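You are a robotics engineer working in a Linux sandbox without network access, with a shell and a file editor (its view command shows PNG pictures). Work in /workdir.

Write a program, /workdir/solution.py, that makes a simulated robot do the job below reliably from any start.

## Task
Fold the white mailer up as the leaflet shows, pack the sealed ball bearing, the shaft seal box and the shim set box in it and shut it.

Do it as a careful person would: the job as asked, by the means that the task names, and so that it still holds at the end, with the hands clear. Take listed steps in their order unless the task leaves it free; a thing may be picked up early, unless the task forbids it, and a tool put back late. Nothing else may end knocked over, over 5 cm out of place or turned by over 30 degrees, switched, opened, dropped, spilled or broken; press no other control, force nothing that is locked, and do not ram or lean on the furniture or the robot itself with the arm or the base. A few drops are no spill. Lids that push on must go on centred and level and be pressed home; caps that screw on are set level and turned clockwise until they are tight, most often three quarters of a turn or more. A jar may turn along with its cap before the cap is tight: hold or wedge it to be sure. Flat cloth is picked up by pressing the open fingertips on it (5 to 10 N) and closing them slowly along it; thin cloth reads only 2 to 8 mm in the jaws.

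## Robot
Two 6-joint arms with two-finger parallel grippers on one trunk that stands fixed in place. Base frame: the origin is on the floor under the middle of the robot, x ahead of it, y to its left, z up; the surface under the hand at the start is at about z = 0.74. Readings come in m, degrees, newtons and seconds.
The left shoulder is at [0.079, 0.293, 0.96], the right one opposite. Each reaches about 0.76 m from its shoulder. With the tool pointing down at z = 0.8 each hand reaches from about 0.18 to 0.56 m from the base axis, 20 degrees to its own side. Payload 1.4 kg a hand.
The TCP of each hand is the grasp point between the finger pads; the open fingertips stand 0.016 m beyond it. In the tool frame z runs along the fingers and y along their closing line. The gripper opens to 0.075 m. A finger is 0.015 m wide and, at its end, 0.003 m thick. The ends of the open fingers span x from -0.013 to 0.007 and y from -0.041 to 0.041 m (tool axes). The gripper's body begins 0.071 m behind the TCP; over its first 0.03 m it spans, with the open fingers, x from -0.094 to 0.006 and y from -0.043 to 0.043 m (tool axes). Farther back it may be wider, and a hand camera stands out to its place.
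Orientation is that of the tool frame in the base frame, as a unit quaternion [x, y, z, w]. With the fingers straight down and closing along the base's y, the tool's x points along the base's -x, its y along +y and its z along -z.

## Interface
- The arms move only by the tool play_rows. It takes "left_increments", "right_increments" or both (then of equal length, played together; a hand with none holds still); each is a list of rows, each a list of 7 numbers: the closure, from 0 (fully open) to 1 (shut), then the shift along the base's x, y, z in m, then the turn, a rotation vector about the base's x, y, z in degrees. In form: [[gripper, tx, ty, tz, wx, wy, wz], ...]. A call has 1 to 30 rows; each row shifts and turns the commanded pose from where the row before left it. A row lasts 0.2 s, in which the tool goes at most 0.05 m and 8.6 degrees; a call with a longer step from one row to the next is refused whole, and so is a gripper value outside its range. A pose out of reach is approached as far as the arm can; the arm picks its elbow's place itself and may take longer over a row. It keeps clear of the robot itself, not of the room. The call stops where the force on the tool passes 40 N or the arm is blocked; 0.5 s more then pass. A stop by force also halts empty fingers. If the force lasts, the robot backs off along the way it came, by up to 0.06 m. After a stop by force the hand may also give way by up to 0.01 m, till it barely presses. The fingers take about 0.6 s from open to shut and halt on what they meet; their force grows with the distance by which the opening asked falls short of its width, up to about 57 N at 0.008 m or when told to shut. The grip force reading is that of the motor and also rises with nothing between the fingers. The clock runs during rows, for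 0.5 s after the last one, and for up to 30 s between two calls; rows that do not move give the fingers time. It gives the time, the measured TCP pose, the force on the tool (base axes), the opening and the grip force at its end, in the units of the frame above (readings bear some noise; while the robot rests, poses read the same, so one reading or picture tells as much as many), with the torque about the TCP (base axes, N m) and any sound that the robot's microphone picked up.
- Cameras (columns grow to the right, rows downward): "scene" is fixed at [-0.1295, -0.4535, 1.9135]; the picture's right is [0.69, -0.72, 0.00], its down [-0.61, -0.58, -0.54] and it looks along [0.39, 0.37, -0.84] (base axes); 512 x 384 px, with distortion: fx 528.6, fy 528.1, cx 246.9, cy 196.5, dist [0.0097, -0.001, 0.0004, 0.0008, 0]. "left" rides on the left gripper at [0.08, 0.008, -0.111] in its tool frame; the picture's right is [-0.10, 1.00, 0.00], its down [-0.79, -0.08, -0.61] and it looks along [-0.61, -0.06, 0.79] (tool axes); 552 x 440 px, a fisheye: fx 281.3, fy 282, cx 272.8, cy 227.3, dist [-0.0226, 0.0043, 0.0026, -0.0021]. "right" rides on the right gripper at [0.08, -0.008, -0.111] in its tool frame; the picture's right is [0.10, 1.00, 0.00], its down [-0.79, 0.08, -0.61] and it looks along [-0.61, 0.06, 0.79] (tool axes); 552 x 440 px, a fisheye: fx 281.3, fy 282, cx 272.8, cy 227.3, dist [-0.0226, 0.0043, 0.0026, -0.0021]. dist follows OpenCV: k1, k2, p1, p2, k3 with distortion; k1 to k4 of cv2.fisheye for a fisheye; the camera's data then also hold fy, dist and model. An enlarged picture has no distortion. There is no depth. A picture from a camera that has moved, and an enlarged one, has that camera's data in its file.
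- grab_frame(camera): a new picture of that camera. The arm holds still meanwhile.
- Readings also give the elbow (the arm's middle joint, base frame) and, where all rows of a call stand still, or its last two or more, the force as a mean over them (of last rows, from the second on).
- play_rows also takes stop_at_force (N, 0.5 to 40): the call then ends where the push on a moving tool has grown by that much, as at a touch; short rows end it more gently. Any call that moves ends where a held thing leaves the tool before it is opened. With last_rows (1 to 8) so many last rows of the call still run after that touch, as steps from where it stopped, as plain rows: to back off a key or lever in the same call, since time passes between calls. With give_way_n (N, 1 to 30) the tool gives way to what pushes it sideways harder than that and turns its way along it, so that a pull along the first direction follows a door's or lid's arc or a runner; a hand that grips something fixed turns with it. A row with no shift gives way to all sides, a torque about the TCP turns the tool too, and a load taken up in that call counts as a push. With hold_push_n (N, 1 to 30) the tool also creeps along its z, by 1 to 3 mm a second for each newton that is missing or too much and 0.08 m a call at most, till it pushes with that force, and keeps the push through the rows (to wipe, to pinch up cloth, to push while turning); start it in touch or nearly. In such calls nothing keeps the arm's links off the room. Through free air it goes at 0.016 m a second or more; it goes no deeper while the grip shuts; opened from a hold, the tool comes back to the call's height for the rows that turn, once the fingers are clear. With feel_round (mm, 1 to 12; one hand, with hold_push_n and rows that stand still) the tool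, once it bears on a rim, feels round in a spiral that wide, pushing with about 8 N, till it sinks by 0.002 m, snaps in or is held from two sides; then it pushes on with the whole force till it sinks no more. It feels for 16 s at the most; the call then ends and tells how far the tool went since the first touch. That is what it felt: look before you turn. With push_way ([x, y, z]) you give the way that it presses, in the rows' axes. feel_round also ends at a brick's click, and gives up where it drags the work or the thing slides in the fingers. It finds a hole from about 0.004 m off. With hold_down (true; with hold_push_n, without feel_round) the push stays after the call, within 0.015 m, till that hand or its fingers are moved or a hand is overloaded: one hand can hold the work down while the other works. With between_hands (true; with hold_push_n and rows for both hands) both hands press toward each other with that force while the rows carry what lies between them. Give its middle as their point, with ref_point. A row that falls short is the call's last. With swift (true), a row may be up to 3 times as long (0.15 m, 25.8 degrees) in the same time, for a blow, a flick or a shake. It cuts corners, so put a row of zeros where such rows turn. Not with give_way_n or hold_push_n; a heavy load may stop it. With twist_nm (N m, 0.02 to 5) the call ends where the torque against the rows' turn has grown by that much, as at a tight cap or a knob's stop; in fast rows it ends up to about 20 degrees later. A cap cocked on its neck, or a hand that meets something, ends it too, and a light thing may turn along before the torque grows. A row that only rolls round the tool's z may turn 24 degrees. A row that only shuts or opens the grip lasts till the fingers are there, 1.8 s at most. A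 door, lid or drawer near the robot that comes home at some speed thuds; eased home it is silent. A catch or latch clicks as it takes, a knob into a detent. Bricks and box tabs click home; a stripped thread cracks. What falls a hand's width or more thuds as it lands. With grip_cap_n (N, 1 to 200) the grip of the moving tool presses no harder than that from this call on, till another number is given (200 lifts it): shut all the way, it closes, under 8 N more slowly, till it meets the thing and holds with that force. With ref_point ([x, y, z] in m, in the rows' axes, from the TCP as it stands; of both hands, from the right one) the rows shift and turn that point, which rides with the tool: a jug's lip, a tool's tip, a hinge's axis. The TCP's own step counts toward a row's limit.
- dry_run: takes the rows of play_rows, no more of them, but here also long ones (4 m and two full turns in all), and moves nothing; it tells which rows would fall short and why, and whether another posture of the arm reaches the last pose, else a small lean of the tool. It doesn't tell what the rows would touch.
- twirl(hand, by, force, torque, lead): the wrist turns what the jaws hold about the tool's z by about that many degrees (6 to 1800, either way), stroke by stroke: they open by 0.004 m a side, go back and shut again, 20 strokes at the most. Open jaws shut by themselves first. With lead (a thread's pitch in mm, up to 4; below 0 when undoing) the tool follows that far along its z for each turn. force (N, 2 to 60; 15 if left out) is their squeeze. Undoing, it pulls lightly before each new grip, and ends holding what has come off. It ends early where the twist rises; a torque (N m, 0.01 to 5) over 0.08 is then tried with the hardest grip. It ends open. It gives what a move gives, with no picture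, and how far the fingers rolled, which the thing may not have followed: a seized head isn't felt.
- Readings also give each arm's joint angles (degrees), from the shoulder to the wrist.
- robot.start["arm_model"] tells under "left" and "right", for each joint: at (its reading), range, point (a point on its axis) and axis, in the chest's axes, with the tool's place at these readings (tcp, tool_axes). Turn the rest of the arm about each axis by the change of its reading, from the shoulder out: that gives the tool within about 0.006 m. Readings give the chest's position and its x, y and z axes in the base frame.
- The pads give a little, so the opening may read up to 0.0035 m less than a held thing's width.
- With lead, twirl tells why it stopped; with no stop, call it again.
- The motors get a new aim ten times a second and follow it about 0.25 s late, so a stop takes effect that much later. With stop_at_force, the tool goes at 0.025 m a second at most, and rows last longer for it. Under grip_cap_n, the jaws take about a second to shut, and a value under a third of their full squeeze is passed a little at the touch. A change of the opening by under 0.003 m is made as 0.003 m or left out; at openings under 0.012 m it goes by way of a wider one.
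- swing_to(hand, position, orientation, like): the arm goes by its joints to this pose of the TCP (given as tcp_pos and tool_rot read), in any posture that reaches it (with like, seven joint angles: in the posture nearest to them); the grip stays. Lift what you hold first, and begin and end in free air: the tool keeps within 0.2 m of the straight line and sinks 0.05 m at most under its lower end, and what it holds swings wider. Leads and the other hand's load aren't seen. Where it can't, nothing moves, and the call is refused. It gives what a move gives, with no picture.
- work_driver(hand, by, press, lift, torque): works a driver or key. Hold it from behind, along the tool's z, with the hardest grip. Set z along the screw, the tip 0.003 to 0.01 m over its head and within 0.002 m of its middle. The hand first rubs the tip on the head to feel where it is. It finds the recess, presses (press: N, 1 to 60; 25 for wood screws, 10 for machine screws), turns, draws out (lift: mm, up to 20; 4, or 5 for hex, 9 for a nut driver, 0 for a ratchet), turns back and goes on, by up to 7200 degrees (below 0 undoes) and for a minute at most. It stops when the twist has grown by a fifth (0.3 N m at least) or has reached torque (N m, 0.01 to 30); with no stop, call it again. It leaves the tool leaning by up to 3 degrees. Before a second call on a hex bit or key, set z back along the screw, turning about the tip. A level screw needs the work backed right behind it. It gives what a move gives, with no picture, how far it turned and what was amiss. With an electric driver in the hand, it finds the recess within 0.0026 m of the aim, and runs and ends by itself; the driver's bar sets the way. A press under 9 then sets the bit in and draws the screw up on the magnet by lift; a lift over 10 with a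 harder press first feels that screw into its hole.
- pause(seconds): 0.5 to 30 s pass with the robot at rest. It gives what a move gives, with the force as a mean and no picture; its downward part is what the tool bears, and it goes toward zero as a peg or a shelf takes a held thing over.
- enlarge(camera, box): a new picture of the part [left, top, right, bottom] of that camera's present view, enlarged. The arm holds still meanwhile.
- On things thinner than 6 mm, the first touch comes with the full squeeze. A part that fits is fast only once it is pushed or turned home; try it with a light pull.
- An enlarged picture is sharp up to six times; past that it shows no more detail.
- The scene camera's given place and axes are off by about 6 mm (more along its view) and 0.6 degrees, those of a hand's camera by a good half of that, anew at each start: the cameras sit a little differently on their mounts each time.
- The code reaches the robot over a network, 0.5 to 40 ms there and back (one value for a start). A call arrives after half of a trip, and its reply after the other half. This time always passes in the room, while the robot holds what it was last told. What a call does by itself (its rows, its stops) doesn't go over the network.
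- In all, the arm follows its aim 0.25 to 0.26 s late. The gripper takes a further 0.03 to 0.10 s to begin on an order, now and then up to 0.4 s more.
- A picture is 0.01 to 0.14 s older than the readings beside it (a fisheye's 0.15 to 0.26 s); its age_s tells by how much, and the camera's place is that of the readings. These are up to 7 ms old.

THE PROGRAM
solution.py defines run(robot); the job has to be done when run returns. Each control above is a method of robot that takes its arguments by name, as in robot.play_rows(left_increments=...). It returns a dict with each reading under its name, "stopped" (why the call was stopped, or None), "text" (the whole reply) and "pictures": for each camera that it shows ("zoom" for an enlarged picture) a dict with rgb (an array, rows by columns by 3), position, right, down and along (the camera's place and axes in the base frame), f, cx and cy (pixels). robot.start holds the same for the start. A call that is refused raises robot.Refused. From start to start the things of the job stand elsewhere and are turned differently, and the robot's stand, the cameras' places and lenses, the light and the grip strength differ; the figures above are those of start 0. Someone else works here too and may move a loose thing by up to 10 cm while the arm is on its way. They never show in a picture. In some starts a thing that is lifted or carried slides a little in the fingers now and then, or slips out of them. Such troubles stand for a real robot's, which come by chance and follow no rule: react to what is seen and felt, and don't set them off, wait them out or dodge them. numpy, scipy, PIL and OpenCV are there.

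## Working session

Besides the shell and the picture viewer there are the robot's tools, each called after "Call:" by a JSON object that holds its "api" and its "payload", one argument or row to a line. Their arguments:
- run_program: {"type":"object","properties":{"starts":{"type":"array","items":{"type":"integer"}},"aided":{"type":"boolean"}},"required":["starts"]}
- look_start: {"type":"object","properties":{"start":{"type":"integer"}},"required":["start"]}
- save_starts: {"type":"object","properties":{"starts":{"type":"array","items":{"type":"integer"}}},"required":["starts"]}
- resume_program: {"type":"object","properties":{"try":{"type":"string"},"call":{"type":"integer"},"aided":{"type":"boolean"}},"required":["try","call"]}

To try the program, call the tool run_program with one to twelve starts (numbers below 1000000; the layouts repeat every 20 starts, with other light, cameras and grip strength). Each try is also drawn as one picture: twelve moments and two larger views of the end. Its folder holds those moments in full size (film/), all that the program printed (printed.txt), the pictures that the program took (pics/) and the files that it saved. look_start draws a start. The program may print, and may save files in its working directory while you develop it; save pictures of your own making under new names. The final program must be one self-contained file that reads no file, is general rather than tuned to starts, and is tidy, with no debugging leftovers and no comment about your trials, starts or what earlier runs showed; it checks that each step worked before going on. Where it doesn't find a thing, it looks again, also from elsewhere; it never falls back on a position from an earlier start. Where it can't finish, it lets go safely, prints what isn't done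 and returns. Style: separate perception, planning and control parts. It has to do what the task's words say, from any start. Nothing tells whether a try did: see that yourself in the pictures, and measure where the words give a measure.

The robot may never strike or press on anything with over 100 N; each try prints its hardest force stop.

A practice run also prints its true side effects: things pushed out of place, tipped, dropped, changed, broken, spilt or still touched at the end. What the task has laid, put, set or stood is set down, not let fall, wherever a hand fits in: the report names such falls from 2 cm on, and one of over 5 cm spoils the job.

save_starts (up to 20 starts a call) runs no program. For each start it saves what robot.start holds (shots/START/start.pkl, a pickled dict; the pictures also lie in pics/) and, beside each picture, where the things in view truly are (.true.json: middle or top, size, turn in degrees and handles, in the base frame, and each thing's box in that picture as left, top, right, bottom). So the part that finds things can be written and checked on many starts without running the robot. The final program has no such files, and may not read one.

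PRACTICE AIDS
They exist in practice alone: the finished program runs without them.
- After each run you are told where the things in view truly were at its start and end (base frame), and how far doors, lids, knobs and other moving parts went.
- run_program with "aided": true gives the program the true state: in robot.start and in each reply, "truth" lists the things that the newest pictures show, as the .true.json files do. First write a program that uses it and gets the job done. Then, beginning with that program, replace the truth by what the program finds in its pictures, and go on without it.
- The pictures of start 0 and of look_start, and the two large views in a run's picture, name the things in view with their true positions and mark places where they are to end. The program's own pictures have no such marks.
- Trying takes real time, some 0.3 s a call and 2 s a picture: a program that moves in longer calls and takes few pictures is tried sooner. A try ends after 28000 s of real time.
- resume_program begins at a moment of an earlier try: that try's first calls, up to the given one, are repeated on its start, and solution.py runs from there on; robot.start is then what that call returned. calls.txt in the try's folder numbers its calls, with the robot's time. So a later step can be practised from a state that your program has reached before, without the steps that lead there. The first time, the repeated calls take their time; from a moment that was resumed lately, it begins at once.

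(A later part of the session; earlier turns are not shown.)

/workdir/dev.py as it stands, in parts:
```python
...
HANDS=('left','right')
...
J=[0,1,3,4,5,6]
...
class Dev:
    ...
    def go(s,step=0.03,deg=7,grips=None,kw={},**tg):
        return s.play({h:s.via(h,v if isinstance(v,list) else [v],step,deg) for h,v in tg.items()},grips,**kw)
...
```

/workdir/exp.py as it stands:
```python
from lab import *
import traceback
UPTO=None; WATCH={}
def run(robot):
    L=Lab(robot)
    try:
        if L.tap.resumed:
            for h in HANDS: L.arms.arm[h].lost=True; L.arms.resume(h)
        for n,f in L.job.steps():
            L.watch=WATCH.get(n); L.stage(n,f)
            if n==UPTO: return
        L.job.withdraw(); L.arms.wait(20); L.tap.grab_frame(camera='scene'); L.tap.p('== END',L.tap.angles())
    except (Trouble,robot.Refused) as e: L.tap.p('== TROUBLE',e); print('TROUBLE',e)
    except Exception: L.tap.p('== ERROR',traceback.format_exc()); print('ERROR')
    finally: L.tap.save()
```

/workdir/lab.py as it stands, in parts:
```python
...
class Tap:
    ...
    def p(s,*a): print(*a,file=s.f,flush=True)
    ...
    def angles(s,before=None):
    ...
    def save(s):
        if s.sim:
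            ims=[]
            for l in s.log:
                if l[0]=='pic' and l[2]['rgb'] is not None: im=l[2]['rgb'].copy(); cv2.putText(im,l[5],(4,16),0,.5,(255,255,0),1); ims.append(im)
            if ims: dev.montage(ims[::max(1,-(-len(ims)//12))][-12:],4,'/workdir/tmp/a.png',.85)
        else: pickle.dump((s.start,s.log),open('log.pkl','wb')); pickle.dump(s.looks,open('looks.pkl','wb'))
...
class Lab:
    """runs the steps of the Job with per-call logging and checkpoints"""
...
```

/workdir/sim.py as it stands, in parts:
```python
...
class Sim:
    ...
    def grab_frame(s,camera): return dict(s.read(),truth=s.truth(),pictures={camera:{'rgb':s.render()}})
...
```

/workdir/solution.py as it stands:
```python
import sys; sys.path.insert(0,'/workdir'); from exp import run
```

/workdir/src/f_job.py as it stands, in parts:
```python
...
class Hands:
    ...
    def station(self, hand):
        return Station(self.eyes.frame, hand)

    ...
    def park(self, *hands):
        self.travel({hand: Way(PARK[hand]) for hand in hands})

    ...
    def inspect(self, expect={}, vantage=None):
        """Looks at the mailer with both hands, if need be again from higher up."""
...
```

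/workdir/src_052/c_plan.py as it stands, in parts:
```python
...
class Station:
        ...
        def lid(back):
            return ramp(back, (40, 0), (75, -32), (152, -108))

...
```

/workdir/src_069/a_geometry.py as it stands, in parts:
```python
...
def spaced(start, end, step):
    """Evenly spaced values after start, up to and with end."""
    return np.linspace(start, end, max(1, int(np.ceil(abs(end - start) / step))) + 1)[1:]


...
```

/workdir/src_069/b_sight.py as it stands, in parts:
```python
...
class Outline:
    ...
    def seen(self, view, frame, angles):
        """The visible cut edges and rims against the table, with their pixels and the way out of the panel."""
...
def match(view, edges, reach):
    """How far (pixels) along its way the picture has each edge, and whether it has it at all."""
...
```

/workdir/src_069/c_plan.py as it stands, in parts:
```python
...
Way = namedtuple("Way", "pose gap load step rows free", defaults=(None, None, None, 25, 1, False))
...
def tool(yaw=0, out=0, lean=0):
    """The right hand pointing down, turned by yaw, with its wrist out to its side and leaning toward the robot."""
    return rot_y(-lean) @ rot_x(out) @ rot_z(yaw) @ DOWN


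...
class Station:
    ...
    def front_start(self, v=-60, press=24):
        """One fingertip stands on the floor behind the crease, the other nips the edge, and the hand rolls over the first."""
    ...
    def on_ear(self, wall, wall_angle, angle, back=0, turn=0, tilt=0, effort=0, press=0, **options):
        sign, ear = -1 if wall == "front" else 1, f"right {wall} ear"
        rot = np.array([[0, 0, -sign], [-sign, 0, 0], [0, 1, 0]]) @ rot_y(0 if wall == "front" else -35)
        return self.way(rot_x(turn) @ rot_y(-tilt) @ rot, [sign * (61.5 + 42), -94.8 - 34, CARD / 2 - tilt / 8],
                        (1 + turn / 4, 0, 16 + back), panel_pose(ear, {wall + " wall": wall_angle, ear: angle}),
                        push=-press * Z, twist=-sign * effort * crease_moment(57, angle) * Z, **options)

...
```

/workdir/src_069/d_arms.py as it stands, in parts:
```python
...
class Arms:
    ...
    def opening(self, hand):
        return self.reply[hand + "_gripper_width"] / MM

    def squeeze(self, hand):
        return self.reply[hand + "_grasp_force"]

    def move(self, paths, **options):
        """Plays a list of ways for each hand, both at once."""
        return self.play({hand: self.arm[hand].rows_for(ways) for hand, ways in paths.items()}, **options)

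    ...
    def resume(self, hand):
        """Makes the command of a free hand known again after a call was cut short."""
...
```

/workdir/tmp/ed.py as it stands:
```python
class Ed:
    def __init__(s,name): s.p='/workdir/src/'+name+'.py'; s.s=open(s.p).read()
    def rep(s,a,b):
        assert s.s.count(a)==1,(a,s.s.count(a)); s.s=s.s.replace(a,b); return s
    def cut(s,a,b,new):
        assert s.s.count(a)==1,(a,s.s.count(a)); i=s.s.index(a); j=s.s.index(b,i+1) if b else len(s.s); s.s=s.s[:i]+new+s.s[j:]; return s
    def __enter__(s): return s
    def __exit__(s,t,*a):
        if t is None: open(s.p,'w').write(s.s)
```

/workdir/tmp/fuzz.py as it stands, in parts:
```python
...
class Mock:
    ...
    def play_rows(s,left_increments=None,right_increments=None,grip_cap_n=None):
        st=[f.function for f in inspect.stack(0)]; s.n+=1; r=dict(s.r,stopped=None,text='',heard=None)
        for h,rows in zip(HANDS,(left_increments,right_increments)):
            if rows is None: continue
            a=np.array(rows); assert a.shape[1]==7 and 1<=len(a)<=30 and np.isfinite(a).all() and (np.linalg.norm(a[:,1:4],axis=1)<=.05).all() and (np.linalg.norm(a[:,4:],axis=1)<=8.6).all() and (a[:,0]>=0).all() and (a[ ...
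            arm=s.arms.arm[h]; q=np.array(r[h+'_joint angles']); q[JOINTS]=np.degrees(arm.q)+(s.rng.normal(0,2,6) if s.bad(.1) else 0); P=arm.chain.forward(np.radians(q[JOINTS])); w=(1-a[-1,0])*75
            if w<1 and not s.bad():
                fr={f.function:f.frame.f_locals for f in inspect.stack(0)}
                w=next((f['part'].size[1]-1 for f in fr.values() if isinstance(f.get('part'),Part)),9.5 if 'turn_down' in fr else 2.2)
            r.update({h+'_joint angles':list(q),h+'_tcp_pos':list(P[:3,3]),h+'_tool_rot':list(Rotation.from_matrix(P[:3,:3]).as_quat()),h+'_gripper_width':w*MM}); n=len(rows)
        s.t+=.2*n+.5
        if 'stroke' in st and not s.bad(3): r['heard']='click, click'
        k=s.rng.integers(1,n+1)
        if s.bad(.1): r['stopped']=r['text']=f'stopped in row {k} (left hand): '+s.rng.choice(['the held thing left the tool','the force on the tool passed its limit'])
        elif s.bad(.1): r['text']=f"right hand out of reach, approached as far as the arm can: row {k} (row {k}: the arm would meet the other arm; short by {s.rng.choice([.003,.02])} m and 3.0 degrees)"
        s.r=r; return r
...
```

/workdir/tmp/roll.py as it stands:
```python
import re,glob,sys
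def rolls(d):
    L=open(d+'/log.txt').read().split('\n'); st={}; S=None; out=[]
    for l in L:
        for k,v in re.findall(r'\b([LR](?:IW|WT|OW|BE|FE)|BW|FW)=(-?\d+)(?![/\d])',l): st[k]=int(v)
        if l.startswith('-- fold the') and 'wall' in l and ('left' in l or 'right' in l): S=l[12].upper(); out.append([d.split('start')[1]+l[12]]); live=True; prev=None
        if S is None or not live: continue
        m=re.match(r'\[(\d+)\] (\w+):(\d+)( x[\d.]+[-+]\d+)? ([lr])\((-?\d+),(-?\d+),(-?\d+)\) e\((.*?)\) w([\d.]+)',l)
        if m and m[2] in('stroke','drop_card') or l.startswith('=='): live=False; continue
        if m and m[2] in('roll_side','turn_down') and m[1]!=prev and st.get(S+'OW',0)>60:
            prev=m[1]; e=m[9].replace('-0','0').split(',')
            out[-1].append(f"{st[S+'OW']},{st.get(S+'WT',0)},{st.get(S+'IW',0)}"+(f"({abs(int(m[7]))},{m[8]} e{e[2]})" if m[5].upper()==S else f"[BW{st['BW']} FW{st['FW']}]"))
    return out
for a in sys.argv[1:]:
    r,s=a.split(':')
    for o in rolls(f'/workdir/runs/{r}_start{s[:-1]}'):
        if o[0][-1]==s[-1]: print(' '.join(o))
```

```bash
cd /workdir && python3 - <<'E'
import sys; sys.path.insert(0,'tmp')
from ed import Ed
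with Ed('c_plan') as e:
    e.rep("effort=0, press=0, **options):\n        sign, ear","effort=0, **options):\n        sign, ear")
    e.rep("push=-press * Z, twist=-sign","push=0 * Z, twist=-sign")
    e.cut('        """A back ear pinched and pressed','    # ---- A side wall rolled in','''        """A back ear pinched and drawn down: it stands the back wall nearly upright against the weight of the lid.

        Leaning out, the wall lifts its other ear under the side wall's top; leaning in, it gets under that top itself."""
        reach = [self.on_ear("back", wall_angle, ear_angle, back, gap=26, step=10) for back in (38, 0)]
        draw = [self.on_ear("back", angle, ear_angle) for angle in spaced(wall_angle, 84, 3)]
        return reach, [Way(gap=0, rows=4), *draw, Way(rows=2)], [Way(gap=24, rows=3), self.on_ear("back", 87, ear_angle, 45, step=15)]

''')
    e.rep("(135, 44), (167, 44), (190, 37), (240, 55), (270, 52))","(135, 44), (180, 44), (245, 55), (270, 52))")
    e.rep("rot, turn = tool(95, 8, lean)","rot, turn = tool(85, 8, lean)")
E
diff <(sed -n '/def front_start/,/def front_lift/p' src_057/c_plan.py) <(sed -n '/def front_start/,/def front_lift/p' src_060/c_plan.py); grep "^== move it on" runs/069_start6[26]/log.txt | cut -c1-60
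sed -i "s/^UPTO=None; WATCH={}/UPTO='fold the left wall'; WATCH={'fold the left wall':'scene'}/" exp.py
```

```text
runs/069_start62/log.txt:== move it on: call 139 t=229 BW=70
runs/069_start66/log.txt:== move it on: call 101 t=170 BW=70
```

Call:
{"api": "resume_program", "payload": {
  "try": "069_start66",
  "call": 196,
  "aided": true
}}

```text
start 66: the program ran to its end; ended at 468 s after 74 calls; force stops 0; side effects: none; picture: runs/070_start66/film.png
truly, at the start (base frame, m): white mailer middle [0.361, -0.029, 0.741], turned -75.0 degrees; sealed ball bearing middle [0.508, 0.228, 0.75], turned -120.0 degrees; white mailer inside top [0.364, -0.028, 0.743], turned -75.0 degrees; shaft seal box middle [0.62, -0.307, 0.749], turned -147.0 degrees; shim set box middle [0.408, -0.376, 0.748], turned 144.0 degrees; white mailer left front ear middle [0.241, 0.066, 0.741], turned to -0.0 degrees (shut 90.0, open 0.0); white mailer left outer wall middle [0.328, 0.096, 0.741], turned to 0.0 degrees (shut 90.0, open 0.0); white mailer right front ear middle [0.303, -0.171, 0.741], turned to -0.0 degrees (shut 90.0, open 0.0); white mailer left wall top middle [0.319, 0.13, 0.741], turned to 0.0 degrees (shut 90.0, open 0.0); white mailer right inner wall middle [0.411, -0.222, 0.741], turned to 0.0 degrees (shut 90.0, open 0.0); white mailer right wall top middle [0.402, -0.189, 0.741], turned to 0.0 degrees (shut 90.0, open 0.0); white mailer left inner wall middle [0.31, 0.163, 0.741], turned to 0.0 degrees (shut 90.0, open 0.0); white mailer front wall middle [0.271, -0.053, 0.741], turned to 0.0 degrees (shut 90.0, open 0.0); white mailer right outer wall middle [0.393, -0.155, 0.741], turned to 0.0 degrees (shut 90.0, open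 0.0); white mailer left back ear middle [0.418, 0.112, 0.741], turned to 0.0 degrees (shut 90.0, open 0.0); white mailer back wall middle [0.451, -0.006, 0.741], turned to -0.0 degrees (shut 90.0, open 0.0)
truly, at the end (base frame, m): white mailer middle [0.376, -0.002, 0.741], turned -91.0 degrees; sealed ball bearing middle [0.508, 0.228, 0.75], turned -120.0 degrees; white mailer inside top [0.38, -0.002, 0.743], turned -91.0 degrees; shaft seal box middle [0.62, -0.307, 0.749], turned -147.0 degrees; shim set box middle [0.408, -0.376, 0.748], turned 144.0 degrees; white mailer left wall top middle [0.378, 0.093, 0.804], turned to 91.7 degrees (shut 90.0, open 0.0); white mailer left outer wall middle [0.378, 0.097, 0.773], turned to 89.5 degrees (shut 90.0, open 0.0); white mailer left inner wall middle [0.378, 0.089, 0.773], turned to 87.7 degrees (shut 90.0, open 0.0); white mailer right front ear middle [0.339, -0.099, 0.773], turned to 83.1 degrees (shut 90.0, open 0.0); white mailer right lid wing middle [0.487, -0.108, 0.845], turned to 45.2 degrees (shut 90.0, open 0.0); white mailer right back ear middle [0.41, -0.101, 0.773], turned to 82.9 degrees (shut 90.0, open 0.0); white mailer left lid wing middle [0.498, 0.106, 0.83], turned to 0.1 degrees (shut 90.0, open 0.0); white mailer right outer wall middle [0.373, -0.132, 0.742], turned to 0.1 degrees (shut 90.0, open 0.0); white mailer right wall top middle [0.373, -0.167, 0.742], turned to 0.1 degrees (shut 90.0, open 0.0); white mailer right inner wall middle [0.372, -0.201, 0.742], turned to 0.1 degrees (shut 90.0, open 0.0); white mailer front wall middle [0.313, -0.001, 0.773], turned to 87.9 degrees (shut 90.0, open 0.0)
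truly, parts that move: white mailer left front ear turns from 90 (shut) to 0 (open) degrees: -0 at the start, -27.9 to 151.9 on the way, 89.5 at the end; white mailer left outer wall turns from 90 (shut) to 0 (open) degrees: 0 at the start, -6.4 to 90.3 on the way, 89.5 at the end; white mailer right front ear turns from 90 (shut) to 0 (open) degrees: -0 at the start, -27.9 to 151.8 on the way, 83.1 at the end; white mailer left wall top turns from 90 (shut) to 0 (open) degrees: 0 at the start, -0.1 to 93.1 on the way, 91.7 at the end; white mailer right inner wall turns from 90 (shut) to 0 (open) degrees: 0 at the start, 0 to 4.1 on the way, 0.1 at the end; white mailer right wall top turns from 90 (shut) to 0 (open) degrees: 0 at the start, -0.2 to 2.5 on the way, 0.1 at the end; white mailer left inner wall turns from 90 (shut) to 0 (open) degrees: 0 at the start, 0 to 99.3 on the way, 87.7 at the end; white mailer front wall turns from 90 (shut) to 0 (open) degrees: 0 at the start, 0 to 147 on the way, 87.9 at the end
```

```bash
cd /workdir; python3 tmp/roll.py 070:66l | cut -c1-420; python3 tmp/lock.py 070; grep -E "turn_down.* r\(" runs/070_start66/log.txt | head -2 | cut -c1-140; grep -o " BW=[0-9]* " runs/070_start66/log.txt | tr -d '\n'; echo; grep -n "UPTO=" exp.py
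```

```text
66l 78,42,9(101,85 e1) 89,47,11(82,69 e0) 89,47,29(76,57 e1) 89,49,33[BW67 FW85] 89,70,35(72,41 e-2) 89,84,35(71,34 e-1) 89,92,46(74,26 e0) 89,92,59(77,17 e-2) 89,81,99(93,11 e-1) 89,81,99(93,11 e-1) 89,81,99[BW67 FW87] 89,81,99(91,86 e1)
070_66l max92 home:81/99 z11 w10.1! max92 home:81/99 z11 w10.1
[243] turn_down:368 r(28,-99,46) e(-4,0,-1) w2.0 LBE=89 LWT=49 box=373,-3,0,y-2,t0 ez=33
[257] turn_down:376 r(8,-100,83) e(2,-0,-0) w24.4 box=376,-2,2,y-1,t1
 BW=67  BW=88 
3:UPTO='fold the left wall'; WATCH={'fold the left wall':'scene'}
```

```bash
cd /workdir; cat > tmp/nip.py <<'E'
import re,glob,sys
for r in sys.argv[1:]:
  ok=[];bad=[]
  for d in sorted(glob.glob(f'/workdir/runs/{r}_*')):
    L=[];seen=set()
    for l in open(d+'/log.txt'):
        m=re.match(r'\[(\d+)\] start_front_wall:(\d+) r\((.*?)\) e\((.*?)\) w(\d+)',l)
        if m and m[1] not in seen: seen.add(m[1]); L.append(m)
    if len(L)<3: continue
    s=f"{d[-2:]}:e({L[0][4]})>({L[1][4]})w{L[1][5]}".replace('-0','0')
    (ok if int(L[2][5])>50 else bad).append(s)
  print(r,'OK ',' '.join(ok)); print(r,'BAD',' '.join(bad))
E
python3 tmp/nip.py 057 060 069
```

```text
057 OK  24:e(1,-1,1)>(1,-2,0)w66 26:e(0,-1,0)>(1,-1,0)w65 28:e(0,-4,1)>(-1,-4,1)w65 30:e(0,-3,1)>(1,-4,0)w65 31:e(3,-1,2)>(1,-2,0)w66 32:e(0,1,2)>(0,0,1)w65 34:e(1,1,1)>(1,0,1)w66 35:e(2,-3,2)>(1,-3,2)w66 37:e(2,-2,1)>(1,-2,1)w66 39:e(0,0,-1)>(0,0,0)w66 40:e(1,4,0)>(0,3,-1)w66
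057 BAD 
060 OK  24:e(0,-2,0)>(1,-3,0)w65 34:e(0,-1,0)>(1,-2,-1)w67 37:e(2,0,1)>(3,1,2)w66 41:e(1,-5,1)>(1,-5,0)w65 42:e(1,2,1)>(1,1,1)w65 47:e(3,1,1)>(2,0,0)w66 56:e(3,0,2)>(1,-1,1)w67
060 BAD 43:e(1,2,0)>(1,1,-1)w67 45:e(3,4,2)>(3,2,1)w69 53:e(0,-3,0)>(0,-2,0)w67 58:e(1,-1,0)>(2,-1,0)w66
069 OK  24:e(1,1,2)>(-1,1,1)w66 41:e(2,1,2)>(1,1,2)w66
069 BAD 29:e(2,-1,2)>(0,-1,1)w66 34:e(0,2,-1)>(-1,2,-1)w67 42:e(1,4,1)>(0,4,1)w66 45:e(1,4,3)>(1,3,2)w66 62:e(1,2,1)>(0,1,2)w65 66:e(-1,0,0)>(-1,0,0)w66
```

```bash
cd /workdir && python3 - <<'E'
import sys; sys.path.insert(0,'tmp')
from ed import Ed
with Ed('c_plan') as e:
    e.rep("def front_start(self, v=-60, press=24):","def front_start(self, v=-60, press=24, yaw=90):")
    e.rep("rot, turn = tool(85, 8, lean)","rot, turn = tool(yaw, 8, lean)")
E
cat > exp.py <<'E'
from lab import *
import traceback
def run(robot):
    L=Lab(robot); J=L.job; A=L.arms; hand='right'
    try:
        for h in HANDS: A.arm[h].lost=True; A.resume(h)
        for yaw in (95,90,85):
            L.tap.p('-- yaw',yaw)
            above,stand,nip,roll,off=J.station(hand).front_start(yaw=yaw)
            J.park('left'); J.go({hand:above},60); A.move({hand:stand}); A.move({hand:nip},grip_cap_n=NIP)
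            for i in range(0,len(roll),2):
                A.move({hand:roll[i:i+2]}); L.tap.p('   grip',round(A.squeeze(hand)),'w',round(A.opening(hand),1))
                if i==0: L.tap.grab_frame(camera='right')
                if A.opening(hand)<50: break
            A.move({hand:off}); J.inspect({'front wall':19})
            if L.eyes.angles['front wall']>12: break
    except (Trouble,robot.Refused) as e: L.tap.p('== TROUBLE',e)
    except Exception: L.tap.p('== ERROR',traceback.format_exc()); print('ERROR')
    finally: L.tap.save()
E
```

```text
(no output)
```

Call:
{"api": "resume_program", "payload": {
  "try": "069_start62",
  "call": 139,
  "aided": true
}}

```text
start 62: the program ran to its end; ended at 285 s after 34 calls; force stops 0; side effects: none; picture: runs/071_start62/film.png
truly, at the start (base frame, m): white mailer middle [0.293, 0.004, 0.741], turned -80.0 degrees; sealed ball bearing middle [0.493, 0.26, 0.75], turned 142.0 degrees; white mailer inside top [0.297, 0.005, 0.743], turned -80.0 degrees; shaft seal box middle [0.572, -0.191, 0.749], turned -109.0 degrees; shim set box middle [0.426, -0.263, 0.748], turned -108.0 degrees; white mailer left back ear middle [0.361, 0.141, 0.741], turned to 0.0 degrees (shut 90.0, open 0.0); white mailer left outer wall middle [0.269, 0.132, 0.741], turned to 0.0 degrees (shut 90.0, open 0.0); white mailer left wall top middle [0.263, 0.166, 0.741], turned to 0.0 degrees (shut 90.0, open 0.0); white mailer back wall middle [0.384, 0.021, 0.741], turned to -0.0 degrees (shut 90.0, open 0.0); white mailer right wall top middle [0.323, -0.158, 0.741], turned to 0.0 degrees (shut 90.0, open 0.0); white mailer right inner wall middle [0.329, -0.192, 0.741], turned to 0.0 degrees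 (shut 90.0, open 0.0); white mailer right outer wall middle [0.316, -0.124, 0.741], turned to 0.0 degrees (shut 90.0, open 0.0); white mailer left inner wall middle [0.257, 0.2, 0.741], turned to 0.0 degrees (shut 90.0, open 0.0); white mailer right front ear middle [0.225, -0.133, 0.741], turned to -0.0 degrees (shut 90.0, open 0.0); white mailer left front ear middle [0.181, 0.108, 0.741], turned to -0.0 degrees (shut 90.0, open 0.0); white mailer left lid wing middle [0.455, 0.146, 0.741], turned to 0.0 degrees (shut 90.0, open 0.0)
truly, at the end (base frame, m): white mailer middle [0.375, 0.0, 0.741], turned -91.0 degrees; sealed ball bearing middle [0.493, 0.26, 0.75], turned 142.0 degrees; white mailer inside top [0.379, 0.0, 0.743], turned -91.0 degrees; shaft seal box middle [0.559, -0.251, 0.749], turned -89.0 degrees; shim set box middle [0.483, -0.292, 0.748], turned -180.0 degrees; white mailer right outer wall middle [0.373, -0.13, 0.742], turned to 0.0 degrees (shut 90.0, open 0.0); white mailer right front ear middle [0.283, -0.122, 0.751], turned to 0.0 degrees (shut 90.0, open 0.0); white mailer right wall top middle [0.373, -0.165, 0.742], turned to 0.1 degrees (shut 90.0, open 0.0); white mailer right back ear middle [0.451, -0.123, 0.768], turned to -13.6 degrees (shut 90.0, open 0.0); white mailer left outer wall middle [0.376, 0.13, 0.742], turned to 0.0 degrees (shut 90.0, open 0.0); white mailer left front ear middle [0.286, 0.123, 0.751], turned to 0.0 degrees (shut 90.0, open 0.0); white mailer left wall top middle [0.377, 0.164, 0.742], turned to 0.1 degrees (shut 90.0, open 0.0); white mailer left back ear middle [0.454, 0.12, 0.768], turned to -13.6 degrees (shut 90.0, open 0.0); white mailer right lid wing middle [0.512, -0.107, 0.829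], turned to 39.7 degrees (shut 90.0, open 0.0); white mailer right inner wall middle [0.372, -0.2, 0.742], turned to 0.0 degrees (shut 90.0, open 0.0); white mailer left inner wall middle [0.377, 0.199, 0.742], turned to -0.0 degrees (shut 90.0, open 0.0)
truly, parts that move: white mailer left back ear turns from 90 (shut) to 0 (open) degrees: 0 at the start, -31.9 to 0 on the way, -13.6 at the end; white mailer left outer wall turns from 90 (shut) to 0 (open) degrees: 0 at the start, 0 to 0 on the way, 0 at the end; white mailer left wall top turns from 90 (shut) to 0 (open) degrees: 0 at the start, 0 to 0.2 on the way, 0.1 at the end; white mailer back wall turns from 90 (shut) to 0 (open) degrees: -0 at the start, -0 to 148 on the way, 70 at the end; white mailer right wall top turns from 90 (shut) to 0 (open) degrees: 0 at the start, 0 to 0.1 on the way, 0.1 at the end; white mailer right inner wall turns from 90 (shut) to 0 (open) degrees: 0 at the start, 0 to 0 on the way, 0 at the end; white mailer right outer wall turns from 90 (shut) to 0 (open) degrees: 0 at the start, 0 to 0 on the way, 0 at the end; white mailer left inner wall turns from 90 (shut) to 0 (open) degrees: 0 at the start, 0 to 0 on the way, -0 at the end
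```

```bash
cd /workdir && d=$(ls -d runs/07*_start62 | tail -1); echo $d; grep -v "travel\|hold" $d/log.txt | uniq -w6 | sed 's/ ez=[0-9]*//; s/right hand out of reach, approached as far as the arm can//' | cut -c1-100 | head -70
```

```text
runs/071_start62
-- yaw 95
  NOTE 145 [": row 9 (row 9: the arm would meet the robot's body; short by 0.006 m and 1.0 degrees)"
[145] run:10 r(-90,-55,3) e(2,2,2) w74 
[146] run:10 r(-89,-56,3) e(0,1,2) w66 box=378,0,1,y0,t0
[147] run:12 r(-88,-57,6) e(2,-0,1) w66 FW=6
   grip 14 w 65.6
[149] run:12 r(-88,-58,9) e(1,-0,0) w65 FW=12 box=378,0,0,y0,t0
   grip 13 w 65.3
[150] run:12 r(-82,-58,11) e(6,-0,-2) w49 FW=0 box=377,0,1,y0,t0
   grip 0 w 49.0
[151] run:15 r(-86,-48,36) e(3,9,1) w75 box=375,0,0,y-1,t0
  LOOK[155] True m530 q0.60 at 374,-1,y-1 off -1,-1,y0.1 FW=0/0 1.0s
-- yaw 90
[160] run:10 r(-91,-56,2) e(0,-1,0) w75 box=375,0,1,y-1,t0
[161] run:10 r(-89,-56,2) e(-0,-2,1) w68 
[162] run:12 r(-88,-56,6) e(1,-2,1) w68 FW=6 box=375,0,0,y-1,t0
   grip 9 w 68.0
[164] run:12 r(-92,-57,10) e(-3,-2,1) w61 FW=14 box=375,0,1,y-1,t0
   grip 11 w 60.9
[165] run:12 r(-92,-58,14) e(-5,-4,0) w60 FW=20 box=375,0,0,y-1,t0
   grip 13 w 59.8
[166] run:12 r(-92,-59,18) e(-6,-5,1) w59 FW=26
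   grip 16 w 59.2
[167] run:12 r(-92,-60,22) e(-8,-6,1) w59 FW=32
   grip 16 w 59.2
[168] run:12 r(-90,-61,26) e(-9,-7,2) w59 FW=39
   grip 16 w 59.2
[169] run:12 r(-89,-62,30) e(-9,-7,3) w59 FW=45
   grip 14 w 58.8
[170] run:15 r(-92,-52,34) e(-4,2,-1) w75 FW=18
  LOOK[173] True m532 q0.60 at 373,-2,y-1 off -2,-2,y0.1 FW=18/18 0.9s
```

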